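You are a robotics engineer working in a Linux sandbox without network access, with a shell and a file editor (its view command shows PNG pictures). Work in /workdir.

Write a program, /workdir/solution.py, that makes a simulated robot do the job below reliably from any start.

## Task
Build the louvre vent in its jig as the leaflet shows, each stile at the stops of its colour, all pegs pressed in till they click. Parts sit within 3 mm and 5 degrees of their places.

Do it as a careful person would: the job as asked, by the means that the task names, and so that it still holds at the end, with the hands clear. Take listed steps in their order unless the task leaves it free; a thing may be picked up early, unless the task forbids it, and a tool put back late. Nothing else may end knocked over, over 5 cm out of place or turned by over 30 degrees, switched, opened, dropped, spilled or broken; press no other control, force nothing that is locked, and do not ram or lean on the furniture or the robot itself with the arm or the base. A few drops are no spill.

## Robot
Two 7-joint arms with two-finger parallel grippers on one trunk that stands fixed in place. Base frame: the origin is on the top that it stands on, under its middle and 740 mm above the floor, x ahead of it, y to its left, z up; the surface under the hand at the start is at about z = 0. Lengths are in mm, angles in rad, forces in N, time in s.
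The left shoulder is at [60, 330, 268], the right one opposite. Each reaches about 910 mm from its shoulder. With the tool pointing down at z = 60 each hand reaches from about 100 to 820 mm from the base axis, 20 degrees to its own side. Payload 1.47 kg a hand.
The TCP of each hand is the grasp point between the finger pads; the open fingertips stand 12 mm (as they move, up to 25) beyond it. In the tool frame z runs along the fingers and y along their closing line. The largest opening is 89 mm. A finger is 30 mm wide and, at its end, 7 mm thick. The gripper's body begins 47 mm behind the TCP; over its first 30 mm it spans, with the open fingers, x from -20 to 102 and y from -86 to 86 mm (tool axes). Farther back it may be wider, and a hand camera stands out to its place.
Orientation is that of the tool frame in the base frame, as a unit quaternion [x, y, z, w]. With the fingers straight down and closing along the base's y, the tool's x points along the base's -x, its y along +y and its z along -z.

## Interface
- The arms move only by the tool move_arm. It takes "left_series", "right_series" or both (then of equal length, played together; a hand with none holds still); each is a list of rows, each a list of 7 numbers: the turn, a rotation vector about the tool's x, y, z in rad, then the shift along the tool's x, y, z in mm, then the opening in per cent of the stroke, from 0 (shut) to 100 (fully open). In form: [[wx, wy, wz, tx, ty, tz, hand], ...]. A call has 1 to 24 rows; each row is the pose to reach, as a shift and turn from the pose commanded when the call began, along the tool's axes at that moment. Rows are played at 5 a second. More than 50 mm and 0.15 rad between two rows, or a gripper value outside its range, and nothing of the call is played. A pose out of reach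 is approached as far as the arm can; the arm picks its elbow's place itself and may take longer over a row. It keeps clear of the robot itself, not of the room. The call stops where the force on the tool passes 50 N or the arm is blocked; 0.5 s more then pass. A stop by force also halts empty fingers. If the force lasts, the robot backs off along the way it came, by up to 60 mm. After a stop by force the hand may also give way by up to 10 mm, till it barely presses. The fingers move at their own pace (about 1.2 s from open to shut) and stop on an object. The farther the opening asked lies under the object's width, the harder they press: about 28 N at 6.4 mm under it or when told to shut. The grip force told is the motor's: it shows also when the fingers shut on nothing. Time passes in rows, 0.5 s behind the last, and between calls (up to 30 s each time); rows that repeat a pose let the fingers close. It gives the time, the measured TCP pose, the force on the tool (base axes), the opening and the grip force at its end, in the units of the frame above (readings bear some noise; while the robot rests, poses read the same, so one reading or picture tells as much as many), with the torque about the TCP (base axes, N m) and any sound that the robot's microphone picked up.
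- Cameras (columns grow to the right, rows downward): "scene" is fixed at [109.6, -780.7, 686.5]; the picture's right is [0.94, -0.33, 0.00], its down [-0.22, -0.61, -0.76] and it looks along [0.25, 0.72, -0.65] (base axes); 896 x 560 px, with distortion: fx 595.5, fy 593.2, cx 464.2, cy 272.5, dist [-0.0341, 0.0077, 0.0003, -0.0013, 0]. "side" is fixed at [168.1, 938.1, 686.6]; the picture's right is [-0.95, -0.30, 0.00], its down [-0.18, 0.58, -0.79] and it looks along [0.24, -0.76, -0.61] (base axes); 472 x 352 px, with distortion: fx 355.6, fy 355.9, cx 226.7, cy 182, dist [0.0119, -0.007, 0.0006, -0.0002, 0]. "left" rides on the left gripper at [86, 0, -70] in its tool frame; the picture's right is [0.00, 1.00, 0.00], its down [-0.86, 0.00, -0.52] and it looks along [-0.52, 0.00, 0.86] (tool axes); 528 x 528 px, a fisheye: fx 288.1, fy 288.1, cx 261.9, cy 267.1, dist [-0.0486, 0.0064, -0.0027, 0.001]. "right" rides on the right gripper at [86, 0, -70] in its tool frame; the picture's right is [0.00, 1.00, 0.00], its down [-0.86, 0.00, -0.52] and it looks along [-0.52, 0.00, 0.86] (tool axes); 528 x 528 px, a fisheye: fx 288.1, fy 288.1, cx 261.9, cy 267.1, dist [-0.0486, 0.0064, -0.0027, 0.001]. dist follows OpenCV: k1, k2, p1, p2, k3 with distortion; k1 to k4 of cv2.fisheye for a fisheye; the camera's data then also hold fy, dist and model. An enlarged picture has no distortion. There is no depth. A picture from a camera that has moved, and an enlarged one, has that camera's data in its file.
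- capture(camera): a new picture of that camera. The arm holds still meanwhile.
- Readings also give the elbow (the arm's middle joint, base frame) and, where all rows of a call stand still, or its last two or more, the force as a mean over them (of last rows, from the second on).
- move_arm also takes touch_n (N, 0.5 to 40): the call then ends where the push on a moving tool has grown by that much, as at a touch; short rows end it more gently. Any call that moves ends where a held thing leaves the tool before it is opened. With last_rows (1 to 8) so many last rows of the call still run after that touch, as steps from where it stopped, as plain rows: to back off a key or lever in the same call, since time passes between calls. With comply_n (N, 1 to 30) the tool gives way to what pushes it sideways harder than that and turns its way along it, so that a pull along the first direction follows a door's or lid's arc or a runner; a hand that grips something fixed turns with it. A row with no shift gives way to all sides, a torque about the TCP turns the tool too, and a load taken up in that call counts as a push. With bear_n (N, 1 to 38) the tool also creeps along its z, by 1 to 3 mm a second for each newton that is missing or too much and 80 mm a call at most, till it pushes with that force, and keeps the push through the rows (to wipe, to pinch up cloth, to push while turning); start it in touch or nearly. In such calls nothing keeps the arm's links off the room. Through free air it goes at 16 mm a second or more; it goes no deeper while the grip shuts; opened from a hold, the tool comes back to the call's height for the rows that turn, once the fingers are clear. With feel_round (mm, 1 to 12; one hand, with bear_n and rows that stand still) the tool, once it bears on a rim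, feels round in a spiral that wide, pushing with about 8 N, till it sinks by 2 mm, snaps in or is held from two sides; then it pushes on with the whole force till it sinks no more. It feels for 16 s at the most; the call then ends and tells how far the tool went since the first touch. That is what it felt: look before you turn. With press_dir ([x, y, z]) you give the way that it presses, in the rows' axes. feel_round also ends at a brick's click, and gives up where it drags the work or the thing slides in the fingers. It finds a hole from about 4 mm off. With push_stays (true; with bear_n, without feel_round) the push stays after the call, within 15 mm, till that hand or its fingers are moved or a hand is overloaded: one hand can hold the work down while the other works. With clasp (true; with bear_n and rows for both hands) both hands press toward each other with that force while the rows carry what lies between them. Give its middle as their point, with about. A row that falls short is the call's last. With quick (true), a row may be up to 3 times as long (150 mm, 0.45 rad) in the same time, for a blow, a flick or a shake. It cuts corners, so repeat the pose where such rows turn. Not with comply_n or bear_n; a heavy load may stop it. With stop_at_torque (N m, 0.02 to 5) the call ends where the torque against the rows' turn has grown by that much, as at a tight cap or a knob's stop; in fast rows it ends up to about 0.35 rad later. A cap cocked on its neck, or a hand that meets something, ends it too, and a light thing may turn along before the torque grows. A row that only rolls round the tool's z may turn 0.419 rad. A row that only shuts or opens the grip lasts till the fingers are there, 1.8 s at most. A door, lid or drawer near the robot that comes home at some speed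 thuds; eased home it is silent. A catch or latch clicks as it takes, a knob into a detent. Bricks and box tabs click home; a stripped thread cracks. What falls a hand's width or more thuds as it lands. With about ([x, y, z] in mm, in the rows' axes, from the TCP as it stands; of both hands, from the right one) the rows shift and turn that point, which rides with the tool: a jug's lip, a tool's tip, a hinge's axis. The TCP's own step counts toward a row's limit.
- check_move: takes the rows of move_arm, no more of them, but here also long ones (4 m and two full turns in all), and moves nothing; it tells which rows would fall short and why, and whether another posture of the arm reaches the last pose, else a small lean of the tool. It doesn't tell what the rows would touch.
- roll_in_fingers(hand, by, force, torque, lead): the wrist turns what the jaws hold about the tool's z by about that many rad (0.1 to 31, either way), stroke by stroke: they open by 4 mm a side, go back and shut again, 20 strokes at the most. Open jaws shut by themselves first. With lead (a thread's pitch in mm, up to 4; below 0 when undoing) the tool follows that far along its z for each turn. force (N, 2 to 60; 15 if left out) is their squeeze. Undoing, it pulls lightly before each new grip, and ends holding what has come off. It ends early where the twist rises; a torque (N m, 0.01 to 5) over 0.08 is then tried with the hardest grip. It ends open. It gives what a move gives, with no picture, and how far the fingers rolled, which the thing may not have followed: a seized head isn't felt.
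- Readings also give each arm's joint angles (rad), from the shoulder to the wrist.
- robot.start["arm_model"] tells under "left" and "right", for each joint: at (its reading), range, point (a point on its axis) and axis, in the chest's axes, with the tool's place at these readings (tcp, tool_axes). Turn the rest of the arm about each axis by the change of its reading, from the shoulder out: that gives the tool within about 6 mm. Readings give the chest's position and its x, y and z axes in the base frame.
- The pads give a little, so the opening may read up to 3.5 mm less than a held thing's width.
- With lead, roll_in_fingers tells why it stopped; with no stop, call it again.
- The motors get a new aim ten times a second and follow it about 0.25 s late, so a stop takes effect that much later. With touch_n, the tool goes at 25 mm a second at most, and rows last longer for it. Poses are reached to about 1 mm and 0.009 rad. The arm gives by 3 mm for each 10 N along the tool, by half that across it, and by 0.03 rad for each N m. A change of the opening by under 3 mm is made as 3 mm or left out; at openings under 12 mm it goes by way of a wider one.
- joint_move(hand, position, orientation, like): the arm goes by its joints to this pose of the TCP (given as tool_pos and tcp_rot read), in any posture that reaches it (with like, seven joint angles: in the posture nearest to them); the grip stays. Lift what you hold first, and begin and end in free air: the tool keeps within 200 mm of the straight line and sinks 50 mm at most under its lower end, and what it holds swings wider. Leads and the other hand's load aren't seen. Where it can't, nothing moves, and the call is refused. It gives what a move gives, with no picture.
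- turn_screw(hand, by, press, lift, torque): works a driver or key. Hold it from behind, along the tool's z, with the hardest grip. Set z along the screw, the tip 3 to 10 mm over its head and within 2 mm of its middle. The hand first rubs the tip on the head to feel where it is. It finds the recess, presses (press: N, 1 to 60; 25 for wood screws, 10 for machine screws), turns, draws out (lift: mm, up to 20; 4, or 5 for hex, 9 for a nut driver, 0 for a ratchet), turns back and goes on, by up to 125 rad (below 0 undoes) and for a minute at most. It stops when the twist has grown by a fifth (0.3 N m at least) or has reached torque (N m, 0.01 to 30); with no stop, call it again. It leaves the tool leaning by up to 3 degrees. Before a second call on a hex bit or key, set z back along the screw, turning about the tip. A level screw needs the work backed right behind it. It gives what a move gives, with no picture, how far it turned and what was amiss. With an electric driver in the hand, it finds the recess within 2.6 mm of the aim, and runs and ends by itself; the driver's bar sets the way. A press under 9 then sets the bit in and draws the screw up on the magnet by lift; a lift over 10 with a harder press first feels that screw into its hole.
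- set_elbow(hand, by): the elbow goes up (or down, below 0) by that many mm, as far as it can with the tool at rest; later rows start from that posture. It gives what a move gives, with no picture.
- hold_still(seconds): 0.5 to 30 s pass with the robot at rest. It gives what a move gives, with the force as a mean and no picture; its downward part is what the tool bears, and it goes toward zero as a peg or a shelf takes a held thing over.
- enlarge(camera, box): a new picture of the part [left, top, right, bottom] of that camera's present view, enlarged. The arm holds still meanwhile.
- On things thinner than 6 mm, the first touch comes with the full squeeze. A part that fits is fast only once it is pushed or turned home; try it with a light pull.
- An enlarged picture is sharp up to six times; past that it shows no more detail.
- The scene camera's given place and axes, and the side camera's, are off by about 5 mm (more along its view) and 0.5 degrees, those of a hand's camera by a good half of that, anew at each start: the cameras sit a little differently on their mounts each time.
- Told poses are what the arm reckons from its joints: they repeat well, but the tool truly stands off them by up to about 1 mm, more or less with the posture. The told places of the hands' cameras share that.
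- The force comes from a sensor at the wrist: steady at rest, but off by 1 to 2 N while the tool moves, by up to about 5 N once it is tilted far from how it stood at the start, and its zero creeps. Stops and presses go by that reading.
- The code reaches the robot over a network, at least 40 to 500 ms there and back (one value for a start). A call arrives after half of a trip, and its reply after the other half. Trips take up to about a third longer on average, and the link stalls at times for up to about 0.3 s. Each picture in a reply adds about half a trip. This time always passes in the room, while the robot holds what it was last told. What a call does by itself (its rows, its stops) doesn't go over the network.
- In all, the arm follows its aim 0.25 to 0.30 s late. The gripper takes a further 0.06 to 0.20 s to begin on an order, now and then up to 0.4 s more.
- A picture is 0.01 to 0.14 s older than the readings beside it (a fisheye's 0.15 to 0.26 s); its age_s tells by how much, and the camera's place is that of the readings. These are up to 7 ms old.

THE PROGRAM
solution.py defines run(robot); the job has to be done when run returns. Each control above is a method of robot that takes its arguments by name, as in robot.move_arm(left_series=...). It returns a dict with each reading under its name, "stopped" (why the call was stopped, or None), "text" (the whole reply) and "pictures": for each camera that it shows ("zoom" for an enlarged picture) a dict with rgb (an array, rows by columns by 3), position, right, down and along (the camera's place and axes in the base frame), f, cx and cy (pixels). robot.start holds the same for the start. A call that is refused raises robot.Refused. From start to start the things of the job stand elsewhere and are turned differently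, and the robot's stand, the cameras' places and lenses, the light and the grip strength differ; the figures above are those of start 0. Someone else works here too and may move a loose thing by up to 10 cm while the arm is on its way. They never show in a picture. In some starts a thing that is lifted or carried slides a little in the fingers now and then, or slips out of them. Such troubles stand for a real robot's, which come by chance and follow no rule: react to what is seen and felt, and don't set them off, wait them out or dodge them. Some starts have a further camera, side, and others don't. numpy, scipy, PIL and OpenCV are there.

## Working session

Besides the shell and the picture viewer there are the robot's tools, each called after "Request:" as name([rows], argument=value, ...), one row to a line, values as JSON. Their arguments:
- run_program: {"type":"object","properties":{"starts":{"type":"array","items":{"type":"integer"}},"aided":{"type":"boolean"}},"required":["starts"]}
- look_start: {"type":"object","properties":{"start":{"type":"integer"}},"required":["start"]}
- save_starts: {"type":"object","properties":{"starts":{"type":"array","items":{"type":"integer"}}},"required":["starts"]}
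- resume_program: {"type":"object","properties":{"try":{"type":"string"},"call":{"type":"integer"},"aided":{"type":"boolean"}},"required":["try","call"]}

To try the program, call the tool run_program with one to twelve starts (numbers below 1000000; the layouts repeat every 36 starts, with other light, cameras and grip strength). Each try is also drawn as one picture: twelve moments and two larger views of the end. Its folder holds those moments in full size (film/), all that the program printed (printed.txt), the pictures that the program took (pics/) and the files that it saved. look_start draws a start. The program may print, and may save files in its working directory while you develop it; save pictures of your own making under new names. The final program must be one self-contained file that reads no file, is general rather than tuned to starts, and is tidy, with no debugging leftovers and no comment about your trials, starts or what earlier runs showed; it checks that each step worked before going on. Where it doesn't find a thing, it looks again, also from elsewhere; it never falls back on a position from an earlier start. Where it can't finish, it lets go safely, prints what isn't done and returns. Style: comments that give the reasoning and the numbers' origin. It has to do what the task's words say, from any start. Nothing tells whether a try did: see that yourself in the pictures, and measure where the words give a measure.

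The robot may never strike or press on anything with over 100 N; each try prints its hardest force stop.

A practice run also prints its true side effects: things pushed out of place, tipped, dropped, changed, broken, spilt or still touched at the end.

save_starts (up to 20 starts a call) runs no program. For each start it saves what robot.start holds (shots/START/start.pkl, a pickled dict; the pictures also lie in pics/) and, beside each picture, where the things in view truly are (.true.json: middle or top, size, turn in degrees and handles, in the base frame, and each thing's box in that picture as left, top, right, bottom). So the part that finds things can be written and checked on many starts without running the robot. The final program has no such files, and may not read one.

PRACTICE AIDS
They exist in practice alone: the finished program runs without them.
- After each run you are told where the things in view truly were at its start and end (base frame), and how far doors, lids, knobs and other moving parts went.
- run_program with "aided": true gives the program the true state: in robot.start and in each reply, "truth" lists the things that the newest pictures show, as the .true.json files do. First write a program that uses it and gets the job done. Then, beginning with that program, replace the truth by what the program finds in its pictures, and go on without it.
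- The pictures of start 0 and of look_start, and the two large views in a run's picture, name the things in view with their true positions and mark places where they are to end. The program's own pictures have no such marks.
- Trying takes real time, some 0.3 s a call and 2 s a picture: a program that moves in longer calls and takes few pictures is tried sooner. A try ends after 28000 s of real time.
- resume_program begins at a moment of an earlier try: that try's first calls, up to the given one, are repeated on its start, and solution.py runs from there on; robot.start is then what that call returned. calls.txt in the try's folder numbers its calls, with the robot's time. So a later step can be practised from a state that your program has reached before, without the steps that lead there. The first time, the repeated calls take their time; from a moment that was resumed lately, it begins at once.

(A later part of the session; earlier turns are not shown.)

```bash
cd /workdir && sed -n 1,420p src/g_steps.py
```

```text
# ---------------------------------------------------------------------------------------------
# Grips: the tool's pose in a thing's frame. The fingers always close along the thing's y.
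# ---------------------------------------------------------------------------------------------

# With sink, the hand feels that much further down, for what the peg lies on.
Grip = namedtuple("Grip", "tool width opening cost sink", defaults=[0])
SLAT_ASIDE = 50.0       # a slat's end is as pale as lit wood, so it is looked at this far out, over the bench
SHALLOW = 37.5          # a slat held by its width is let go this short, or a finger would meet the next slat


def fingers_at(point, yaw, lean, width):
    """The tool that closes square to yaw, leans toward yaw, and has its fingertips' lowest edge
    level with the point. Both ways round: with the camera behind and in front."""
    ends = shift(*point) @ turn(EZ, yaw) @ shift(z=15 * abs(np.sin(lean))) @ turn(EY, lean)
    return [ends @ flip @ DOWN @ shift(z=-fingertip(width)) for flip in (np.eye(4), HALF_TURN)]


def bar_grips(shape, face, depths=(1,)):
    """Onto one face of a long part and across it: by its middle, or off it and leaning where room
    is short. depths are shares of the depth that the fingertips should have below that face."""
    top = pose(shape.middle, np.array([EX, np.cross(face, EX), face]).T)
    _, width, height = np.ptp(apply(inv(top), shape.body(1e4)), axis=0)
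    # That depth, the play round the part when the fingers open, and how far from its middle it can be held.
    depth, play, furthest = {RED_STILE: (22, 14, 60), BLUE_STILE: (22, 14, 60), RAIL: (13, 14, 45),
                             BEAD: (10.2, 14, 75), SLAT: (20, 8.5, 40)}[shape]
    if face[2] < 0.5:       # so little that the lower finger clears the bench when the part is tipped
        depth, play, furthest = (6.4, 12, 66) if shape is SLAT and face[1] else (9, 14, furthest)
    back = 12 * (width < 10)        # so that the camera looks along a slat's top edge, not at its end face
    grips = []
    for along, lean, spare, share in itertools.product(
            np.linspace(-furthest, furthest, 5), (0, -0.25, 0.25), (play, 5), depths):
        cost = abs(along) / 30 + abs(lean) * 8 + 3 * (spare < play) + 6 * (1 - share)
        grips += [Grip(top @ tool @ shift(-back), width, width + spare, cost)
                  for tool in fingers_at((along, 0, height / 2 - share * depth), 0, lean, width)]
    return grips


def standing_grips(peg):
    """From above, by the top of a peg that stands in a hole."""
    level = peg.shape.length - 11
    return [Grip(tool, peg.shape.width, peg.shape.width + 10, abs(lean) * 8)
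            for yaw, lean in itertools.product(np.arange(6) * np.pi / 6, (0, -0.25, 0.25))
            for tool in fingers_at((0, 0, level), yaw, lean, peg.shape.width)]


def free_length(grip, gap):
    """How deep a held peg can go into its hole before a finger lands beside it."""
    return apply(grip, finger_corners(gap))[:, 2].min()


def lying_grips(peg):
    """Across a lying peg and leaning toward its top, so that a leaning hand can stand it up.
    The fingertips' edge crosses its axis 10 mm from its top; the rest is free to go in."""
    point, axis = apply(peg.place, (peg.shape.length - 10) * EZ), peg.place[:3, 2]
    yaw, level, width = np.arctan2(axis[1], axis[0]), peg.shape.lowest(peg.place) + 1.5, peg.shape.width
    grips = []
    for lean, spare in itertools.product((0.97, 0.85, 0.72, 0.6), (10, 5)):
        # The fingertips' lowest corner is at level, and the crossing that far up along their edge.
        up = min((point[2] - level) / np.sin(lean), 30)
        middle = flat(*point[:2], level, yaw) @ shift((up - 15) * np.cos(lean))
        tool = inv(peg.place) @ fingers_at(middle[:3, 3], yaw, lean, width)[0]
        short = max(0, PEG_DEPTH[peg.shape] - 9 - free_length(tool, width))     # of the hole's tight part
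        grips.append(Grip(tool, width, width + spare, abs(0.85 - lean) * 4 + (spare < 10) + short))
    return grips


def fitting_grips(thing):
    """The grips with which a part can go into its seat."""
    if isinstance(thing.shape, Peg):
        return standing_grips(thing) if thing.standing else [] if thing.on_end else lying_grips(thing)
    for face in thing.faces[:1]:
        if thing.shape is SLAT:     # held by its edge, its end toward the camera has to stay in the picture
            return [grip._replace(cost=grip.cost + 4 * (face[2] and abs(apply(grip.tool, CAMERA_AT)[0]) > 80))
                    for grip in bar_grips(SLAT, face) if face[1] or inv(grip.tool)[0, 3] < 35]
        if face[2] > 0:
            return bar_grips(thing.shape, face)
    return []


def rescue_grips(thing):
    """Grips that only move a lying peg. It may touch a wall; then the very edges of the pads
    have to do: across its thick end, across its shaft alone, or on its two ends. Under
    something tall the hand leans, or it rolls round the peg until one finger is at the bench."""
    peg, level = thing.shape, thing.shape.lowest(thing.place) + 1.2
    bearing, heights = np.arctan2(*thing.place[1::-1, 2]), np.linspace(0, peg.length, 40)
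    holds = [(peg.length - 7 + along, 0, 0, peg.width, abs(along) / 8) for along in (0, -12, 12)]
    holds += [(along, 0, 0, 2 * peg.profile[1, 1], 2) for along in (16, 8, 0, -5)]
    holds += [(peg.length / 2, aside, np.pi / 2, peg.length, 4 + abs(aside) / 8) for aside in (0, -9, 9, -13, 13)]
    slants = [(0, 0), (-0.3, 0), (0.3, 0), (-0.55, 0), (0.55, 0), (0, -0.3), (0, 0.3)]
    grips = []
    for (along, aside, across, width, cost), (lean, roll), (askew, spare, extra) in itertools.product(
            holds, slants, ((0, 10, 0), (0, 5, 1), (0.45, 11, 3), (-0.45, 11, 3))):
        if across and (askew or roll or lean and peg is BUTTON_PEG):
            continue        # pads that come askew turn a peg by its sides, but squeeze it out by its ends
        point = flat(*apply(thing.place, along * EZ), bearing + across + askew) @ shift(aside) @ turn(EX, roll)
        tools = [point @ tool for tool in fingers_at((0, 0, 0), 0, lean, width)]
        drop = (apply(tools[0], finger_corners(width + spare * bool(roll)))[:, 2].min() - level) / np.cos(roll)
        tools = [inv(thing.place) @ pose(-drop * point[:3, 2]) @ tool for tool in tools]
        sides = np.outer(np.interp(heights, *peg.profile.T), unit(np.cross(EZ, tools[0][:3, 2])))
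        x, y, z = apply(inv(tools[0]), np.vstack([np.outer(heights, EZ) + a * sides for a in (-1, 1)])).T
        between = y[(np.abs(x) < 14) & (z < fingertip(width) - 1)]      # of its outline, as the hand comes to it
        if (len(between) > 7 and width - 1.5 < np.ptp(between) < width + spare - 2
                and distances(apply(inv(tools[0]), peg.skin), hand_boxes(width + spare)).min() > 1):
            grips += [Grip(tool, width, width + spare, cost + extra + 4 * abs(lean) + 8 * abs(roll), 2)
                      for tool in tools]
    return grips


def bearing_grips(thing, way):
    """The shut fingertips on top of a thing, to draw it this way. They bear with their lowest edge,
    since a slanting face would push it off. On a button they rather take the shaft: its head may tumble."""
    shape, axis = thing.shape, thing.place[:3, :3] @ thing.shape.axis
    spots, turns, rolls = [(along, thing.top - thing.middle[2], k) for k, along in enumerate((0, -35, 35))], (0,), (0,)
    if isinstance(shape, Peg):
        spots = [(along, np.interp(shape.length / 2 + along, *shape.profile.T), cost)
                 for along, cost in ((0, 0), (10, 3))]
        turns = (0, np.pi / 2)
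        if abs(unit(way) @ axis) < 0.5:     # only to roll a peg may they bear on its flank
            rolls = (0, -0.3, 0.3, -0.55, 0.55)
    grips = []
    for (along, top, cost), across, roll, lean, flip in itertools.product(
            spots, turns, rolls, (0, -0.25, 0.25, -0.5, 0.5), (np.eye(4), HALF_TURN)):
        edge = flat(*thing.middle + along * axis, np.arctan2(axis[1], axis[0])) @ turn(EX, roll) @ shift(z=top)
        ends = edge @ turn(EY, lean) @ shift(-np.copysign(7 if across else 15, lean))
        tool = ends @ turn(EZ, across) @ flip @ DOWN @ shift(z=-fingertip(0))
        if (apply(tool, finger_corners(0))[:, 2].min() > shape.lowest(thing.place) + 2.5
                and distances(apply(inv(tool) @ thing.place, shape.skin), hand_boxes(1)).min() > -1):
            grips.append(Grip(inv(thing.place) @ tool, 0, 0, cost + 6 * abs(lean) + 8 * abs(roll)))
    return grips


def plainest(grips):
    return [grip for grip in grips if grip.cost == min(other.cost for other in grips)]


def face_of(tool):
    """The face of a long part that a grip comes onto."""
    k = 1 + np.abs(tool[1:3, 2]).argmax()
    return -np.eye(3)[k] * np.sign(tool[k, 2])


def pressing_grips(peg):
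    """The shut fingertips on a peg's top."""
    return [Grip(tool @ shift(z=15 * abs(np.tan(lean))), 0, 0, abs(lean) * 16)
            for yaw, lean in itertools.product(np.arange(6) * np.pi / 6, (0, -0.2, 0.2, -0.28, 0.28))
            for tool in fingers_at((0, 0, peg.shape.length), yaw, lean, 0)]


def squared(measured, planned):
    """The grip once the pads have shut: they centre a thing and turn it parallel to themselves."""
    closing = planned[:3, 1]
    position = measured[:3, 3] + closing * (closing @ (planned[:3, 3] - measured[:3, 3]))
    return pose(position) @ turn(np.cross(measured[:3, 1], closing)) @ pose(rotation=measured[:3, :3])


def turns_of(shape, seat):
    """All the poses in which a part fills its seat."""
    count = 12 if isinstance(shape, Peg) else 2 if shape.symmetric else 1
    poses = [seat @ turn(EZ, 2 * np.pi * k / count) for k in range(count)]
    return poses + [place @ turn(EY, np.pi) for place in poses if shape is SLAT]


def swung(place, step):
    """A bead's pose, and the same swung about either of its holes."""
    return [place] + [place @ shift(x) @ turn(EZ, k * step) @ shift(-x)
                      for k in (1, -1, 2, -2) for x in (-BUTTON_Y, BUTTON_Y)]


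def tipped(shape, place, face):
    """The pose in which to let go of a thing that is held by this face, so that it comes to rest at place.

    If that face has to end at the side, the thing is stood on its far lower edge, just past its
    balance, and topples.
    """
    face = place[:3, :3] @ face
    if isinstance(shape, Peg) or face[2] > 0.5:
        return place
    corners = apply(place, shape.body(1e4))
    pivot = corners[np.argmin(corners @ (face + EZ))]
    lever = apply(place, shape.middle) - pivot
    angle = min(np.arctan2(lever @ face, lever[2]) - 0.15, 0.8)
    return pose(pivot) @ turn(np.cross(face, EZ), angle) @ pose(-pivot) @ place


class Job(Bench):
    def __init__(self, robot):
        super().__init__(robot)
        self.lost = []              # things that went missing, each with the poses it may be in
        self.seat = np.eye(4)       # where the part of the present step is to go
        self.choice = None          # the arm and the grip that were last planned,
        self.failed = Counter()     # and how often each such choice has failed in the present step
        self.dead_ends = []         # places from which no hand could bring the present part to its seat

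    # ----- Taking

    def awkward(self, arm, tool, gap, thing):
        strain = arm.strain(tool)
        room = self.room(tool, gap, thing) if strain < np.inf else 0
        return strain + max(0, 5 - room) if room > 0.5 else np.inf

    def seat_for(self, arm, thing, grip, width, seats):
        """Of the seats, the one that this arm serves best with this grip; None if there is none.
        Where they are not mere turns of one seat, they come in the order of their merit."""
        costs = [self.awkward(arm, seat @ grip, width + 6, thing) + k / (100 if apart(seat, seats[0]) < 1 else 8)
                 for k, seat in enumerate(seats)]
        for k in np.argsort(costs)[:3]:
            tool = seats[k] @ grip
            hover = shift(z=15) @ tool @ shift(SLAT_ASIDE * (thing.shape is SLAT), 0, -70)
            if costs[k] < np.inf and arm.reaches([hover, shift(z=-6) @ tool]):
                return seats[k]
        return None

    def plan(self, thing, grips, seats, relay=False):
        """An arm, a grip with which it can take the thing, and one of the seats that it can
        then bring it to. None if there are none."""
        arms = self.both if relay else self.arms
        for arm in arms:
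            if arm.wound:       # or it would seem to reach less than it can
                self.freshen(arm)
        options = []
        for arm, (k, grip) in itertools.product(arms, enumerate(grips)):
            failures = 3 * self.failed[arm, k] + sum(n for (other, _), n in self.failed.items() if other is arm)
            cost = grip.cost + failures + (arm is not self.active) + 2 * (arm not in self.arms)
            bound = cost + arm.strain(thing.place @ grip.tool) + min(arm.strain(seat @ grip.tool) for seat in seats)
            options.append((bound, len(options), cost, arm, k))
        # Room is slow to reckon, so it is added only for options that could still be the best.
        checked = []
        for bound, order, cost, arm, k in sorted(options) + [(np.inf, 0, 0, None, 0)]:
            while checked and min(checked)[0] <= bound:
                checked.sort()
                self.choice = best_arm, best = checked.pop(0)[2:]
                self.use(best_arm)
                tool = thing.place @ grips[best].tool
                if best_arm.reaches([tool @ shift(z=-70), tool]):
                    seat = self.seat_for(best_arm, thing, grips[best].tool, grips[best].width, seats)
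                    if seat is not None:
                        return best_arm, grips[best], seat
            if bound == np.inf:
                return None
            tool = thing.place @ grips[k].tool
            cost += self.awkward(arm, tool, grips[k].opening, thing)
            if cost < np.inf:
                cost += 4 * self.screened(thing, tool @ shift(z=-70))
                cost += min(self.awkward(arm, seat @ grips[k].tool, grips[k].width + 6, thing) for seat in seats)
            if cost < np.inf:
                checked.append((cost, order, arm, k))

    def lose(self, thing, *hints):
        """Forget where a thing is. It will be looked for before the next part is taken."""
        rises = (-14, -4) if isinstance(thing.shape, Peg) else range(0, 41, 8) if thing.shape is SLAT else (0, 8)
        self.things.remove(thing)
        self.lost.append((thing, [*hints, *(self.seat @ shift(z=rise) for rise in rises)]))

    def find_lost(self):
        while self.lost:
            self.find_again(*self.lost.pop())

    def approach(self, thing, arm, grip):
        """Go to 70 mm before a thing, and measure it from there."""
        note("take", to_six(grip.tool), grip[1:])
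        self.travel(arm, thing.place @ grip.tool @ shift(z=-70), grip.opening)
        if not self.confirm(arm, thing, 1.5 if thing.shape is BUTTON_PEG else 4.0, widely=True):
            self.lose(thing)
            raise Gone(f"the {thing.shape.name} is not where it was seen")

    def grasp(self, thing, arm, grip):
        """Feel the way down round a thing, look again and grip."""
        self.approach(thing, arm, grip)
        name, tool = thing.shape.name, thing.place @ grip.tool
        arm.move(tool @ shift(z=-45), *[tool @ shift(z=grip.sink)] * 2, touch_n=4 if grip.sink else 6)
        if apart(arm.tool, tool) > 2.5 + grip.sink / 2 or not self.confirm(arm, thing, 1.0, least=0.3):
            arm.move(tool @ shift(z=-70))
            self.lose(thing, thing.place)
            raise Trouble(f"the {name} did not come between the fingers")
        arm.set_gap(0)
        if not grip.width - 4.5 < arm.gap < grip.width + 2:
            arm.set_gap(grip.opening)
            arm.move(tool @ shift(z=-70))
            self.lose(thing, thing.place)
            raise Trouble(f"the {name} was not gripped")
        arm.load, arm.width, arm.taken_from, thing.views = thing, arm.gap, thing.place, []
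        arm.grip = squared(inv(thing.place) @ arm.tool, grip.tool)

    def take(self, thing, arm, grip):
        self.grasp(thing, arm, grip)
        in_slot = thing.shape is SLAT and grip.width < 10
        arm.move(pose((50 * thing.place[:3, 2]) if in_slot else 35 * EZ) @ arm.aimed, stride=12)

    def fetch(self, shape, seat):
        """Take a loose part. Returns the arm, and the seat turned as suits that arm."""
        self.seat = seat
        self.find_lost()
        if isinstance(shape, Peg) and not self.all(shape, False):
            self.search_block()
        for height in (300, 220):
            if all(thing.views for thing in self.all(shape, False)):        # none, or only fallen ones
                self.survey([shape], (0, 0), height, 16)
        loose = sorted(self.all(shape, False), key=lambda thing: (not thing.views, apart(thing.place, seat)))
        if not loose:
            raise Stuck(f"no {shape.name} was found")
        for thing in loose:
            if shape is SLAT and thing.place[2, 2] < 0:     # it is the same upside down
                thing.place = thing.place @ turn(EY, np.pi)
            for moved in (False, True):
                shallow = shape is SLAT and not any(face[2] for face in thing.faces[:1])
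                choice = self.plan(thing, fitting_grips(thing), turns_of(shape, seat @ shift(z=SHALLOW * shallow)))
                if choice:
                    self.take(thing, *choice[:2])
                    return choice[0], choice[2]
                self.dead_ends.append(thing.middle)
                if thing.on_end and not thing.standing:
                    self.tip_over(thing)
                if self.failed.total() % 3 == 2:        # the grips that fit round it seem to be poor ones
                    self.drag_clear(thing)
                if moved or not self.move_clear(thing):
                    break
        for thing in loose:
            self.drag_clear(thing)
        raise Trouble(f"no hand can bring the {shape.name} to its place")

    # ----- Laying things aside

    def free_places(self, thing, taken, face):
        """Places on the bare bench where the thing can lie, and from which it can go to its seat,
        the best first. A peg stays as it lay; a long part turns by a quarter at most."""
        shape, rest = thing.shape, np.eye(4)
        if isinstance(shape, Peg):
            propped = abs(taken[2, 2]) > 0.25       # more than a button peg slants on the bare bench
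            rest = turn(np.cross(taken[:3, 2], taken[:3, 2] * (1, 1, 0)) * propped) @ pose(rotation=taken[:3, :3])
        elif shape is SLAT or face[2] < 0:
            rest = turn(EX, np.pi / 2 * (face[1] or 1))
        rest = shift(*-apply(rest, shape.middle)[:2], -shape.lowest(rest)) @ rest
        grips = plainest(fitting_grips(Thing(shape, rest)) or bar_grips(shape, upward(rest)))
        holds = grips if isinstance(shape, Peg) else plainest(bar_grips(shape, face))       # to lay it down with
        others = [one for other in self.things if other is not thing for one in other.solids()]
        others += [(pose(end), np.zeros(3)) for end in self.dead_ends]
        spots = np.array([flat(x, y, 0, yaw) @ rest for x, y, yaw in itertools.product(
            range(-200, 121, 40), range(-440, 441, 20), np.arange(8) * np.pi / 4)])
        outlines = np.array([apply(spot, shape.body(20)) for spot in spots])
        clear = np.minimum(distances(outlines.reshape(-1, 3), others).reshape(len(spots), -1).min(1), 45)
        seats, options, places = turns_of(shape, self.seat), [], []
        seating = [(min(10, *(self.awkward(arm, seat @ grip.tool, grip.width + 6, thing) for seat in seats)), arm, grip)
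                   for arm, grip in itertools.product(self.arms, grips)]
        for place, margin in zip(spots[clear > 8], clear[clear > 8]):
            costs = [cost + arm.strain(place @ grip.tool) for cost, arm, grip in seating]
            cost = min(costs) + apart(place, thing.place) / 100 - margin / 10
            options.append((cost, len(options), place, seating[np.argmin(costs)][2]))
        for cost, _, place, grip in sorted(options):
            if (cost < np.inf
                    and sum((place[1, 3] > 0) == (other[1, 3] > 0) for other in places) < 12        # some for each arm
                    and sum(apart(place, other) < 30 for other in places) < 5
                    and any(self.awkward(arm, tipped(shape, place, face) @ hold.tool, hold.width + 7, thing) < 8
                            for arm, hold in itertools.product(self.both, holds))
                    and self.room(place @ grip.tool, grip.opening, thing) > 8):
                places.append(place)
        return places

    def let_go(self, arm):
        thing = arm.load
        thing.place = arm.tool @ inv(arm.grip)
        arm.load = None
        arm.set_gap(arm.width + 7)
        arm.move(arm.aimed @ shift(z=-25), stride=12)

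    def lay_down(self, arm, place, hover=35):
        """Set the load down by touch, so that it comes to rest at place."""
        thing, release = arm.load, tipped(arm.load.shape, place, face_of(arm.grip))
        self.travel(arm, shift(z=hover) @ release @ arm.grip)
        arm.move(shift(z=-2) @ release @ arm.grip, stride=5, touch_n=5)
        self.let_go(arm)
        thing.place = place
        if release is not place:
            self.lose(thing)        # where it toppled to has to be seen

    def move_clear(self, thing):
        """Lay a thing somewhere better, if no hand can grip it as its seat needs. False if that fails too."""
        shape = thing.shape
        if isinstance(shape, Peg):
            holds = [] if thing.on_end else [(EZ, rescue_grips(thing))]
        else:
            holds = [(face, bar_grips(shape, face, (1, 0.65, 0.4))) for face in thing.faces]
        for face, grips in holds:
            places = self.free_places(thing, thing.place, face)
            releases = [tipped(shape, place, face) for place in places]
            choice = places and self.plan(thing, grips, releases, relay=True)
            if choice:
                arm, grip, release = choice
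                self.take(thing, arm, grip)
                self.lay_down(arm, next(place for place, other in zip(places, releases) if other is release))
                if thing not in self.things:
                    raise Gone(f"the {shape.name} had to be turned over")
                return True
        return False

    def ways_out(self, thing):
        """Straight ways over the bench that make room for a hand round a thing, the best first.
        A peg only follows along its axis; across it, it soon rolls out from under the fingertips."""
        axis, body = thing.place[:3, :3] @ thing.shape.axis, apply(thing.place, thing.shape.body(8.0))
        across = unit(np.cross(axis, EZ))
        reach = np.abs((body - thing.middle) @ across).max() + 4
        fingers = [(thing.middle + a * axis + b * across) * (1, 1, 0) + 3 * EZ
                   for a in (-15, 0, 15) for b in (-reach, reach)]
        wrist = thing.middle + np.outer(range(150, 301, 25), EZ)
        light = [other for other in self.things if not other.fixed or other.shape is RACK]
        solids, fast = self.solids(thing), self.solids(*light)

        def free(way, boxes):
            sunk = [(distances(body + part * way, boxes) < -1.5).sum() for part in np.linspace(0, 1, 12)]
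            return max(sunk) <= sunk[0] + 1

        ways = []
        for sixteenths, far in itertools.product(range(16), (18, 28, 45, 70, 100, 140, 180)):
            if isinstance(thing.shape, Peg) and sixteenths % 8 != 4 and (sixteenths % 8 or far > 18):
                continue
            heading = apply(turn(EZ, sixteenths * np.pi / 8), across)
            way = far * heading
            if any(np.linalg.norm(thing.middle + way - end) < 10 for end in self.dead_ends):
                continue
            if free(way, fast) and free(way - 14 * heading, solids):        # it may nudge light things
```

```bash
cd /workdir && sed -n 420,930p src/g_steps.py | cut -c1-140 | head -330
```

```text
            if free(way, fast) and free(way - 14 * heading, solids):        # it may nudge light things
                room = min(distances(fingers + way, solids).min(), distances(wrist + way, solids).min() - 45,
                           self.back - 60 - (thing.middle + way)[0], 15)
                ways.append((far / 20 - room, len(ways), way))
        return [way for _, _, way in sorted(ways)]

    def drag_clear(self, thing):
        """Where no grip fits round a thing, the shut fingertips bear on it and draw it into the open."""
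        for way in self.ways_out(thing)[:6] if abs(thing.place[2, :3] @ thing.shape.axis) < 0.6 else ():
            choice = self.plan(thing, bearing_grips(thing, way), [pose(way) @ thing.place], relay=True)
            if choice:
                arm, grip, _ = choice
                self.approach(thing, arm, grip)
                tool = thing.place @ grip.tool
                if not arm.move(tool @ shift(z=-20), shift(z=-6) @ tool, stride=8, touch_n=3):
                    arm.move(arm.aimed, pose(way) @ arm.aimed, stride=np.linalg.norm(way) / 20, bear_n=4)
                    thing.place = pose(way) @ thing.place
                note("drag", way, to_six(inv(tool) @ arm.tool), arm.force)
                arm.move(arm.aimed @ shift(z=-50), stride=12)
                self.lose(thing)
                raise Gone(f"the {thing.shape.name} had to be drawn into the open")

    def tip_over(self, peg):
        """A button may land on its head. The shut fingertips then brush it over, toward the most room."""
        ways = [apply(turn(EZ, k * np.pi / 4), (50, 0, 0)) for k in range(8)]
        for way in sorted(ways, key=lambda way: -distances((peg.middle + 0.6 * way)[None], self.solids(peg))[0]):
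            grips = [Grip(inv(peg.place) @ tool, 0, 0, 6 * abs(lean))
                     for across, lean in itertools.product((0, np.pi / 2), (0, -0.25, 0.25, -0.5, 0.5))
                     for tool in fingers_at(peg.middle - way / 2, np.arctan2(way[1], way[0]) + across, lean, 0)]
            choice = self.plan(peg, grips, [pose(way) @ peg.place], relay=True)
            if choice:
                arm, grip, _ = choice
                self.approach(peg, arm, grip)
                tool = peg.place @ grip.tool
                arm.move(shift(z=25) @ tool, tool, pose(way) @ tool, stride=6, touch_n=5)
                arm.move(arm.aimed @ shift(z=-50), stride=12)
                self.lose(peg)
                raise Gone(f"the {peg.shape.name} had to be tipped over")

    def unload(self):
        """Get the hands empty after a trouble."""
        for arm in self.both:
            thing = arm.load
            if thing and arm.gap < arm.width - 3:
                thing.place, arm.load = arm.tool @ inv(arm.grip), None
                self.lose(thing, arm.taken_from)
                arm.move(arm.aimed @ shift(z=-40), stride=12)
            elif thing and isinstance(thing.shape, Peg) and arm.taken_from[2, 2] > 0.9:
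                self.lay_down(arm, arm.taken_from)      # back into its hole: on the bench it would roll
            elif thing:
                arm.move(shift(z=50) @ arm.aimed)
                places = self.free_places(thing, arm.taken_from, face_of(arm.grip))
                releases = [tipped(thing.shape, place, face_of(arm.grip)) for place in places]
                release = self.seat_for(arm, thing, arm.grip, arm.width, releases)
                if release is None:
                    raise Stuck(f"there is no room to lay the {thing.shape.name} down")
                self.lay_down(arm, next(place for place, other in zip(places, releases) if other is release), 60)

    # ----- Putting

    def vent(self):
        """The jig and all that is built into it so far, as one shape."""
        vent = Shape("vent")
        for thing in self.things:
            if thing.fixed and thing.shape not in (POST, LEAFLET, RACK):
                vent.add(apply(thing.place, thing.shape.points), thing.shape.tangents @ thing.place[:3, :3].T)
                vent.boxes += thing.solids()
        return vent

    def sight(self, view, others):
        """Where the vent appears in this view. The arm's own errors change with its posture."""
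        return fit([view], self.vent(), np.eye(4), [0.003, 0.003, 0.004, 1.2, 1.2, 1.2], 2.5, others)[0]

    def hold_over(self, arm, hover, holder=None, doubt=False):
        """Hold the load at hover, and see how it sits in the fingers and where the vent is."""
        thing = arm.load
        self.travel(arm, hover @ arm.grip @ shift(SLAT_ASIDE * (thing.shape is SLAT)))
        thing.place = arm.tool @ inv(arm.grip)
        # A peg is seen enlarged, together with the wood round its hole.
        view = arm.look(apply(thing.place, lattice(box(-14, 14, -14, 14, -10, thing.shape.length + 6), 1e4))
                        if holder else None)
        # Between the pads a thing can slide, and swivel about their closing line.
        spread = in_axes_of(inv(arm.grip), (0.01, 0.06, 0.003), (3, 0.7, 2))
        slips = [shift(x, 0, z) for x, z in ((0, 0), (5, 0), (-5, 0), (0, 4), (0, -4), (0, 8), (10, 0), (-10, 0))]
        slips += [turn(EY, angle) for angle in (0.1, -0.1, 0.2, -0.2)]
        guesses = [arm.tool @ slip @ inv(arm.grip) for slip in slips]
        if thing.shape is CORNER_PEG and arm.taken_from[2, 2] > 0.9 and not doubt:
            # It hangs plumb, as it stood. That is better known than the picture could tell.
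            spread = in_axes_of(inv(arm.grip), (0.01, 0.008, 0.003), (3, 0.7, 2))
        edge_on = thing.shape is SLAT and arm.width < 20
        if edge_on:     # only a slide lengthwise would show, and that faintly; its weight does not pull it that way
            spread = np.array([0.01, 0, 0.003, 3 if doubt else 0.1, 0.4, 0.3])
            guesses = [thing.place @ shift(x) for x in ((0, 4, -4, 8, -8) if doubt else (0,))]
        place, share = best_fit([view], thing.shape, guesses, spread, 3.0, enough=0.7)
        if holder and share < 0.45:     # a short head may also sit cocked between the pads
            head, closing = shift(z=thing.shape.length - 7), arm.grip[:3, 1]
            guesses = [thing.place @ head @ pose(aside * closing) @ turn(np.cross(closing, EZ), cock) @ inv(head)
                       for cock in (0, 0.05, -0.05, 0.1, -0.1, 0.15, -0.15) for aside in (0, 1.5, -1.5)]
            place, share = best_fit([view], thing.shape, [place, *guesses], spread, 3.0, enough=0.7)
        note("held", share, to_six(inv(thing.place) @ place))
        if share < (0.3 if edge_on else 0.4 if isinstance(thing.shape, Peg) else 0.5):
            show(view, [thing], "held")
            raise Trouble(f"the {thing.shape.name} is not in the fingers as it was")
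        thing.place, arm.grip = place, inv(place) @ arm.tool
        seen = self.sight(view, thing.solids(0.5))
        if holder:
            guesses = swung(seen @ holder.place, 0.028) if holder.shape is BEAD else [seen @ holder.place]
            place, share = best_fit([view], holder.shape, guesses, [0.001, 0.001, 0.01, 1, 1, 0.2], 1.5,
                                    thing.solids(0.5) + self.solids(holder, thing, seen=seen), enough=0.62)
            note("holder", share, to_six(inv(seen @ holder.place) @ place))
            if share < 0.35 and self.failed.total() < 2:        # after that, the look from above decides
                raise Trouble(f"the {holder.shape.name} is not where it was seen")
            seen = place @ inv(holder.place)
        show(view, [thing, Thing(self.vent(), seen)], "held")
        return seen

    def inspect(self, arm, thing, seat):
        """Measure a part that was let go, against the vent. Returns how far it is off its seat.
        Slats are as pale as the wood round them, so fewer of their edges show."""
        # The camera is moved off the plane of a slat, to see one of its faces.
        self.travel(arm, shift(z=45 * (thing.shape is SLAT)) @ arm.aimed @ shift(z=-35), FULL_GAP)
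        view, shape = arm.look(), thing.shape
        seen = self.sight(view, thing.solids(0.5))
        tilt, rise = (0.004, 0.4) if shape is BEAD else (0.02, 2)       # a bead lies flat on its stile
        place, share = fit([view], shape, seen @ seat, [tilt, tilt, 0.02, 2, 2, rise], 3.0,
                           self.solids(thing, seen=seen))
        show(view, [Thing(shape, place), Thing(self.vent(), seen)], "inspect")
        thing.place = inv(seen) @ place
        note("inspect", shape.name, share, to_six(inv(seat) @ thing.place), thing.off(seat))
        return thing.off(seat) if share > (0.33 if shape is SLAT else 0.55) else np.inf

    def pegs_in(self, part):
        pegs = self.all(BUTTON_PEG if part.shape is BEAD else CORNER_PEG)
        return [peg for peg in pegs if peg.standing and distances(peg.middle[None], part.solids())[0] < 12]

    def draw_out(self, peg):
        """Take a peg that is in a part's way back to a free hole of the block."""
        holes = [block.place @ shift(x, 18 if peg.shape is CORNER_PEG else -18, BLOCK_FLOOR)
                 for block, x in itertools.product(self.all(BLOCK), BLOCK_HOLES)]
        for hole in holes:
            choice = (all(apart(hole, other.place) > 10 for other in self.things)
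                      and self.plan(peg, standing_grips(peg), turns_of(peg.shape, hole)))
            if choice:
                arm, grip, hole = choice
                peg.fixed = False
                self.grasp(peg, arm, grip)
                # Pulled straight, it would lift the frame. Twisted to and fro, it lets the frame sink off it.
                arm.move(*[peg.place @ flat(0, 0, k, 0.6 * (-1) ** k) @ arm.grip for k in range(15)])
                arm.move(shift(z=30) @ arm.aimed, stride=12)
                return self.lay_down(arm, hole)
        raise Trouble(f"no hand can take the {peg.shape.name} out of the way")

    def still_in(self, part, seat):
        """Until a peg has clicked in a part, it may get moved, and pegs that snap home shake a bead until
        both its own are in. So a part is looked at from above before anything is built on it."""
        shape, pegged = part.shape, any(peg.clicked for peg in self.pegs_in(part))
        arm = (shape is BEAD or not pegged) and self.look_over(seat[:3, 3], 260)
        if not arm:
            return True
        view = arm.look(apply(seat, shape.body(1e4) * 1.3))
        seen = self.sight(view, part.solids(4))
        guesses = swung(seen @ seat, 0.04) if shape is BEAD else [seen @ seat]
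        place, share = best_fit([view], shape, guesses, [0, 0, 0.02, 2, 2, 0], 2.0, self.solids(part, seen=seen), 0.65)
        note("still", shape.name, share, to_six(inv(seen @ seat) @ place), to_six(inv(seat) @ part.place))
        show(view, [Thing(shape, place), Thing(self.vent(), seen)], "still")
        if shape is not BEAD:       # the stops hold it, and it was measured better from nearby
            return share > 0.56     # half of its edges may be mimicked by what lies under and beside it
        # A bare stile has the outline of a bead, but it shows its tag.
        stile = min(self.all(RED_STILE) + self.all(BLUE_STILE), key=lambda stile: apart(stile.place, seat))
        there = share > 0.5 and self.colour_mark(view, stile) < 0.4
        if there:
            part.place = inv(seen) @ place
        return pegged or (there and part.off(seat) < 4)

    def lay_in(self, shape, seat, hover, *way):
        """Bring a long part into its seat, unless it lies there already. Returns the part. hover is the
        pose in which it is looked at, and way are its poses as it goes in, all in the seat's frame."""
        self.seat = seat
        for part in self.all(shape, True):
            if apart(part.place, seat) < 40:
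                if self.still_in(part, seat):
                    return part
                print(f"The {shape.name} has left its seat.")
                self.lose(part)
        self.find_lost()
        for peg in self.pegs_in(Thing(shape, seat)):        # it is put in anew when its turn to be pressed comes
            self.draw_out(peg)
        arm, goal = self.fetch(shape, seat)
        thing, spin = arm.load, inv(seat) @ goal

        def height():
            return (inv(into) @ arm.tool @ inv(held))[2, 3]

        for _ in range(3):
            into = self.hold_over(arm, seat @ hover @ spin) @ seat
            held = spin @ arm.grip
            arm.move(into @ hover @ held, into @ way[0] @ held)
            arm.move(*[into @ step @ held for step in way], stride=4, touch_n=14)
            note("in", to_six(inv(into) @ arm.tool @ inv(held)), arm.force)
            if 6.5 < height() < 10:     # it rubbed on its way in, and the hand has given way to that
                arm.move(shift(z=-2.5 - height()) @ arm.aimed, stride=4, touch_n=14)
                note("in2", to_six(inv(into) @ arm.tool @ inv(held)), arm.force)
            if height() <= 6.5:         # past all chamfers, it drops the rest of the way
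                break
            arm.move(into @ shift(z=hover[2, 3]) @ held, stride=8)
        else:
            raise Trouble(f"the {shape.name} does not go into its seat")
        self.let_go(arm)
        if self.inspect(arm, thing, goal) > 3.2:
            self.lose(thing)
            raise Gone(f"the {shape.name} is not fully in its seat")
        thing.fixed = True
        return thing

    def put_stile(self, shape):
        """The stops' chamfers lead it in."""
        seat = flat(STILE_X if shape is BLUE_STILE else -STILE_X, 0, PLATE, -np.pi / 2)
        return self.lay_in(shape, seat, shift(z=22), shift(z=14), shift(z=-2.5))

    def put_slat(self, k):
        """A slat has 1 mm of play each way, no more than the arm's own errors.

        So it goes in tipped: one end into its groove's mouth, along to that groove's floor, then
        the other end. A groove's lower wall reaches 9 mm further out than its upper one, and there
        the slat is let down onto that wall. It then slides under the upper wall's sharp lip by its
        own weight. If it were pushed down, friction at one end could wedge it like a drawer.
        """
        stiles = [self.all(shape)[0] if self.all(SLAT, True) else self.put_stile(shape)
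                  for shape in (RED_STILE, BLUE_STILE)]
        ends = [apply(stile.place, (k * GROOVE_PITCH + GROOVE_MOUTH, 0, 40)) for stile in stiles]
        mouth = pose((ends[0] + ends[1]) / 2) @ turn(EZ, np.arctan2(*(ends[1] - ends[0])[1::-1]))
        seat = mouth @ turn(EX, np.pi / 4) @ shift(z=22 - GROOVE_LENGTH)
        arm, goal = self.fetch(SLAT, seat)
        slat, spin = arm.load, pose(rotation=(inv(seat) @ goal)[:3, :3])

        def follow(steps, **how):
            """Steps are along the slat, off the groove's middle, out of the seat, and a tip."""
            return arm.move(*[into @ shift(x, y, z) @ turn(EY, tip) @ held for x, y, z, tip in steps], **how)

        for tries in range(3):
            short = 46.5 + tries        # the upper lip is met at 45 mm from the seat, and that may be what stopped it
            entry = [(-1.5, 2.3, 50.5, 0.05), (1.5, 2.3, 50.5, 0.05), (1.5, 2.3, short, 0), (0.3, 2.3, short, 0)]
            if arm.width < 20:      # half way to the next mouths, with its lowest edge at the stiles' tops
                between = mouth @ shift(y=GROOVE_PITCH / 2) @ turn(EX, np.pi / 4) @ shift(0, 3.7, 21.7)
                self.feel_depth(arm, between @ spin)
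            into = self.hold_over(arm, seat @ shift(-1.5, 2.3, 68) @ spin, doubt=tries > 0) @ seat
            held = spin @ arm.grip
            follow([(-1.5, 2.3, 68, 0), (-1.5, 2.3, 61, 0.05)])
            # In the mouths it hangs free. An end that stands on a stile pushes back with 3 N and more.
            hanging = arm.force
            entered = (follow(np.repeat(entry, 2, axis=0), stride=4, touch_n=14)
                       and np.linalg.norm(arm.force - hanging) < 2.7)
            note("in", to_six(inv(into) @ arm.tool @ inv(held)), arm.force, entered)
            if entered and (arm.width < 20 or follow([(0, -2, 46.5, 0)] * 3 + [(0, -2, 41, 0), (0, -0.5, SHALLOW, 0)],
                                                     stride=4, touch_n=20)):
                break
            follow([(0, 2.3, 68, 0)], stride=8)
        else:
            raise Trouble("the slat does not go into its grooves")
        if arm.width < 20:
            # Opened by twice 2.3 mm, the lower pad lines up with the lower wall, and bears the slat.
            arm.load = None
            arm.set_gap(12.6)
            arm.move(into @ shift(0.3, 2.3, 18) @ held, stride=4, touch_n=6)
            arm.move(into @ shift(0.3, 1, 46) @ held, opening=15, stride=12)
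        else:
            self.let_go(arm)
        slat.place = seat
        arm = self.push_home(slat)
        if self.inspect(arm, slat, seat) > 8:       # what was felt may have been something else
            self.lose(slat)
            self.find_lost()
            slat = next((slat for slat in self.all(SLAT, False) if apart(slat.place, seat) < 9
                         and abs(slat.place[:3, 1] @ seat[:3, 1]) > 0.98), None)
            if slat is None:
                raise Gone("the slat is not in its grooves")
        slat.place, slat.fixed, slat.views = seat, True, []     # the grooves place it better than a picture does

    def feel_depth(self, arm, place):
        """A slat slides in the fingers, and the camera cannot tell how deep. So it is stood on both
        stiles, which also levels it. It slants by 45 degrees there."""
        tool = place @ arm.grip
        self.travel(arm, shift(z=16) @ tool)
        for force in (10, 18):
            touched = not arm.move(shift(z=-12) @ tool, stride=2.5, touch_n=force)
            rise = arm.tool[2, 3] - tool[2, 3]
            note("depth", rise * 2 ** 0.5, touched, arm.force)
            arm.move(shift(z=rise + 12) @ tool, stride=6)
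            if rise < 2.5:      # or it may still stand on one end only
                break
        if not touched:
            raise Trouble("the slat is not in the fingers as it was")
        arm.grip = shift(z=rise * 2 ** 0.5) @ arm.grip

    def push_home(self, slat):
        """Feel for a slat's upper edge with the shut fingertips, and push it home if it hangs.
        Returns the arm that did so."""
        grips = [Grip(tool, 0, 0, 0) for tool in fingers_at((0, 0, 22), 0, 0, 0)]
        choice = self.plan(slat, grips, [slat.place])
        if choice:
            arm, home = choice[0], slat.place @ choice[1].tool
            self.travel(arm, home @ shift(z=-55))       # beyond it, even if it has not slid down at all
            arm.set_gap(0)
            touched = not arm.move(home @ shift(z=5), stride=5, touch_n=3)
            note("touch", to_six(inv(home) @ arm.tool), arm.force)
            if touched and (inv(home) @ arm.tool)[2, 3] < -3:
                arm.move(home @ shift(z=5), stride=3, touch_n=10)
                note("push", to_six(inv(home) @ arm.tool), arm.force)
            short = -(inv(home) @ arm.tool)[2, 3]
            arm.move(home @ shift(z=-35), stride=12)
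        if not choice or not touched or short > 3:
            self.lose(slat)
            raise Gone("the slat is not fully in its grooves")
        return arm

    def put_rail(self, side):
        """Tipped, so that one shoulder drops between the stiles and then guides the other."""
        out = 1.5 * side
        way = [shift(x, y * out, z) @ turn(EY, tip) for x, y, z, tip in (
            (-4, 1, 40, 0.08), (-4, 1, 32, 0.08), (-4, 1, 21, 0.08), (2, 1, 21, 0.08), (2, 1, 16, 0.02),
            (1, 0.5, 10, 0), (0, 0, 4, 0), (0, 0, -2.5, 0))]
        return self.lay_in(RAIL, shift(0, RAIL_Y * side, PLATE), *way)

    def put_bead(self, stile):
        seat = flat(*stile.place[:2, 3], FRAME_TOP, yaw_of(stile.place))
        return self.lay_in(BEAD, seat, shift(z=10), shift(z=5), shift(z=-1.5))

    def put_peg(self, shape, stile, mouth):
        """Push a peg through its holder and into the tight part of the stile's hole, which lies
        straight under mouth. Let go any higher, it would rattle there and might jump out."""
```

```bash
cd /workdir && sed -n 750,930p src/g_steps.py; cat src/h_run.py; cat dev/sub.py; cat dev/job.py
```

```text
        holder = self.put_bead(stile) if shape is BUTTON_PEG else self.put_rail(np.sign(mouth[1, 3]))
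        arm, turned = self.fetch(shape, mouth @ shift(z=-10))
        peg, clicks = arm.load, arm.clicks
        upper = min((pose(hole, turned[:3, :3]) for hole in apply(holder.place, holder.shape.holes)),
                    key=lambda hole: apart(hole, mouth))

        def sunk():
            return -(inv(hole) @ arm.tool @ inv(arm.grip))[2, 3]

        def dab(spot, height, stride):
            """Rubbed over the wood, the tip would swivel in the fingers. So it only comes straight down."""
            arm.move(pose((*spot[:2, 3], height), spot[:3, :3]) @ arm.grip)
            arm.move(spot @ shift(z=-min(free + 1, PEG_DEPTH[shape] - 6)) @ arm.grip, stride=stride, touch_n=6)
            note("in", free, to_six(inv(hole) @ arm.tool @ inv(arm.grip)), arm.force, (spot - hole)[:3, 3])

        def feel_for(level, limit, offsets):
            """Try round about while the tip stands at this level. Returns the hole as it was felt:
            the camera errs along its line of sight, and the wood's true height tells how far."""
            error, felt = np.inf, hole
            for offset in offsets:
                if level - 5 < sunk() < limit:
                    error = min(error, sunk() - level)
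                    felt = pose(offset + error * ray / -ray[2]) @ hole
                    arm.move(shift(z=2.5) @ arm.tool)
                    dab(felt, hole[2, 3] - sunk(), 1.5)
            return felt

        for again in range(3):
            hole = self.hold_over(arm, upper @ shift(z=8), holder, doubt=again > 0) @ upper
            if not again:       # a search may drag the holder along, but the stile's hole stays
                lower = (hole + mouth - upper)[:3, 3]
            below = (lower - hole[:3, 3]) * (1, 1, 0)
            ray, free = hole[:3, 3] - apply(arm.tool, CAMERA_AT), free_length(arm.grip, arm.gap)
            enough = min(PEG_THROUGH[shape] + 2, free - 1.5)
            # The tip's bevel finds a hole from 1.3 to 1.7 mm off. So the first try lies between the
            # two holes, and the others lie about that far apart.
            ring = [np.zeros(3)] + [apply(turn(EZ, k * np.pi / 3), 1.8 * unit(ray * (1, 1, 0)))
                                    for k in (0, 3, 1, 4, 2, 5)]
            swing = [far * holder.place[:3, 1] for far in (0, 1.8, -1.8, 3.6, -3.6)]
            pinned = shape is BUTTON_PEG and any(other.fixed for other in self.pegs_in(holder))
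            dab(pose(unit(below) * min(0.7, np.linalg.norm(below) / 2)) @ hole, hole[2, 3] + 3, 3)
            hole = feel_for(0, 5, ring)
            # The last try brings the holder back to where it lay.
            feel_for(PEG_THROUGH[shape], enough, [below + offset for offset in (swing if pinned else ring)] + ring[:1])
            # A peg that sticks in a rail would lift it if it were drawn out. Let go, it stands up and slides on.
            if sunk() >= (enough if shape is BUTTON_PEG else 8):
                break
            arm.move(shift(z=8 + sunk()) @ arm.tool, stride=8)
        else:
            raise Trouble(f"the {shape.name} does not go into its hole")
        depth = sunk()
        arm.move(arm.tool)      # takes the push off
        self.let_go(arm)
        peg.place = turned @ shift(z=10 - depth)
        peg.fixed, peg.clicked = True, arm.clicks > clicks
        show(self.look_at(arm, peg), [peg], "freed")

    def ease_in(self, peg):
        """Take a peg whose tip stands beside the lower hole, and feel round for that hole."""
        choice = self.plan(peg, standing_grips(peg), [peg.place])
        if choice is None:
            raise Trouble(f"no hand can grip the {peg.shape.name}")
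        arm, grip, _ = choice
        self.grasp(peg, arm, grip)
        clicks = arm.clicks
        arm.move(*[arm.aimed] * 3, bear_n=12, feel_round=3)
        note("eased", arm.force, arm.clicks - clicks)
        self.let_go(arm)
        peg.clicked = arm.clicks > clicks

    def press_peg(self, shape, stile, mouth):
        """Press a peg with the shut fingertips until it clicks."""
        seat, self.seat = mouth @ shift(z=-PEG_DEPTH[shape]), mouth @ shift(z=-10)
        peg = next((peg for peg in self.all(shape, True) if apart(peg.place, seat) < 30), None)
        if peg and self.failed.total() % 3 == 2 and peg.place[2, 3] - seat[2, 3] > 12:
            peg.fixed = False       # easing has not brought it into the tight part: it is put anew
        if not (peg and peg.fixed):
            self.put_peg(shape, stile, mouth)
            peg = min(self.all(shape, True), key=lambda peg: apart(peg.place, seat))
        elif self.failed:
            self.ease_in(peg)
        if peg.clicked:
            return
        choice = self.plan(peg, pressing_grips(peg), [seat])
        if choice is None:
            raise Trouble(f"no hand can press the {shape.name}")
        arm, grip, _ = choice
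        home = shift(z=seat[2, 3] - peg.place[2, 3]) @ peg.place @ grip.tool
        clicks = arm.clicks
        clear = shift(z=max(26, peg.place[2, 3] - seat[2, 3] + 10)) @ home
        self.travel(arm, clear, 0)
        arm.move(shift(z=-3) @ home, stride=5, touch_n=3)
        note("touch", to_six(inv(home) @ arm.tool), arm.force)
        proud = arm.tool[2, 3] - home[2, 3]
        for force in (22, 30, 38):      # in steps: the more is missing, the harder the peg comes home
            # A peg that stands beside the stile's hole is 14 mm proud or more. A push would only throw it out.
            if arm.clicks == clicks and -2 < proud < 13.6 + self.failed.total() / 3:
                arm.move(*[arm.aimed] * 10, bear_n=force, comply_n=1)
                note("press", to_six(inv(home) @ arm.tool), arm.force, arm.clicks - clicks)
                proud = arm.tool[2, 3] - home[2, 3]
        arm.move(clear)
        peg.place, peg.clicked = shift(z=max(proud, 0) + seat[2, 3] - peg.place[2, 3]) @ peg.place, arm.clicks > clicks
        if proud < -2 and not peg.clicked:
            self.lose(peg)
            raise Gone(f"the {shape.name} is not in its hole")
        if not peg.clicked:
            raise Trouble(f"the {shape.name} did not click")

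    # ----- The job

    def attempt(self, name, step):
        """Try a step until it works. What has failed is shunned in the next try."""
        self.failed.clear()
        self.dead_ends.clear()
        fresh = True
        for _ in range(20):
            try:
                self.unload()
                for arm in self.arms:
                    if arm.wound or not fresh:
                        self.freshen(arm)
                fresh = True
                return step()
            except Gone as trouble:
                print(f"{name}: {trouble}")
            except (Trouble, self.both[0].robot.Refused) as trouble:
                print(f"{name}: {trouble}")
                self.failed[self.choice or (None, 0)] += 1
                fresh = self.failed.total() % 2
        raise Stuck("it failed twenty times")

    def find_parts(self):
        """All of the kit, before any of it is touched: each part is also in the way of the others."""
        self.survey([RED_STILE, BLUE_STILE, RAIL], (0, -300), 380, 6)
        self.survey([SLAT, BLOCK, BEAD], (-40, 330), 360, 6)
        slats = self.all(SLAT)
        if slats:       # they stand in one row, 120 mm long; what lies far from it only looks like a slat
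            row = max(([other for other in slats if apart(other.place, slat.place) < 135] for slat in slats), key=len)
            self.things = [thing for thing in self.things if thing.shape not in (RACK, SLAT)] + row
            middle = np.mean([slat.middle[:2] for slat in row], 0)
            self.things.append(Thing(RACK, flat(*middle, 0, yaw_of(row[0].place)), True))
        self.search_block()
        self.survey([BUTTON_PEG], self.all(BLOCK)[0].middle if self.all(BLOCK) else (0, 300), 300, 5)

    def steps(self):
        """The leaflet's steps in their order, each with its name."""
        yield "find the jig", self.find_jig
        yield "calibrate the cameras", self.calibrate_arms
        yield "find the leaflet", self.find_leaflet
        yield "find the parts", self.find_parts
        for shape in (RED_STILE, BLUE_STILE):
            yield shape.name, functools.partial(self.put_stile, shape)
        for k in range(-2, 3):
            yield f"slat {k + 3}", functools.partial(self.put_slat, k)
        for side in (-1, 1):
            yield "rail", functools.partial(self.put_rail, side)
        stiles = self.all(RED_STILE) + self.all(BLUE_STILE)
        for step, x, stile in itertools.product((self.put_peg, self.press_peg), (RAIL_Y, -RAIL_Y), stiles):
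            yield "corner peg", functools.partial(step, CORNER_PEG, stile, pose(apply(stile.place, (x, 0, 40))))
        for stile in stiles:
            yield "cover bead", functools.partial(self.put_bead, stile)
        # A button peg holds by its last millimetres only, so each is pressed before the next is fetched.
        for stile, x, step in itertools.product(stiles, (-BUTTON_Y, BUTTON_Y), (self.put_peg, self.press_peg)):
            yield "button peg", functools.partial(step, BUTTON_PEG, stile, pose(apply(stile.place, (x, 0, 52))))

    def finish(self):
        """Leave nothing in the fingers, and take the hands out of the way."""
        failures = (Trouble, Stuck, self.both[0].robot.Refused)
        with contextlib.suppress(*failures):
            self.unload()
        for arm in self.both:
            with contextlib.suppress(*failures):
                if arm.load:        # no free place was found for it: it is set down where it is
                    arm.move(shift(z=-arm.tool[2, 3]) @ arm.aimed, stride=5, touch_n=4)
                    self.let_go(arm)
            arm.load = None
            with contextlib.suppress(*failures):
                self.park(arm)


def run(robot):
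    job = Job(robot)
    try:
        for name, step in job.steps():
            job.attempt(name, step)
        print("The vent is built.")
    except Stuck as trouble:
        print(f"Not done: '{name}' and all steps after it, because {trouble}.")
    finally:
        job.finish()
def sub(f,*pairs):
    f=f if f[0]=='/' else '/workdir/'+f
    s=open(f).read()
    for a,b in zip(pairs[::2],pairs[1::2]):
        assert s.count(a)==1,(f,a,s.count(a)); s=s.replace(a,b)
    open(f,'w').write(s)
import sys; sys.path.insert(0,'/workdir/dev')
from off import *
class Fake:
    class Refused(Exception): pass
    def check_move(self,**k): return dict(text='ok')
def load(path):
    st=pickle.load(open(glob.glob(path)[0],'rb')); r=Fake()
    r.start=dict(st['start'], text='', pictures={s: dict(p, rgb=np.zeros((528, 528, 3), np.uint8) + 60) for s, p in zip(('right', 'left'), st['first'])})
    job=Job(r); job.back,job.arms=st['back'],[a for a in job.both if a.side in st['working']]
    for arm,d in zip(job.both,st['arms']):
        vars(arm).update(d)
        if arm.side==st['active']: job.active=arm
    for name,d in st['things']:
        t=Thing(SH[name],None); vars(t).update(d); job.things.append(t)
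    job.use=lambda arm:None; job.freshen=lambda arm:None
    return job
```

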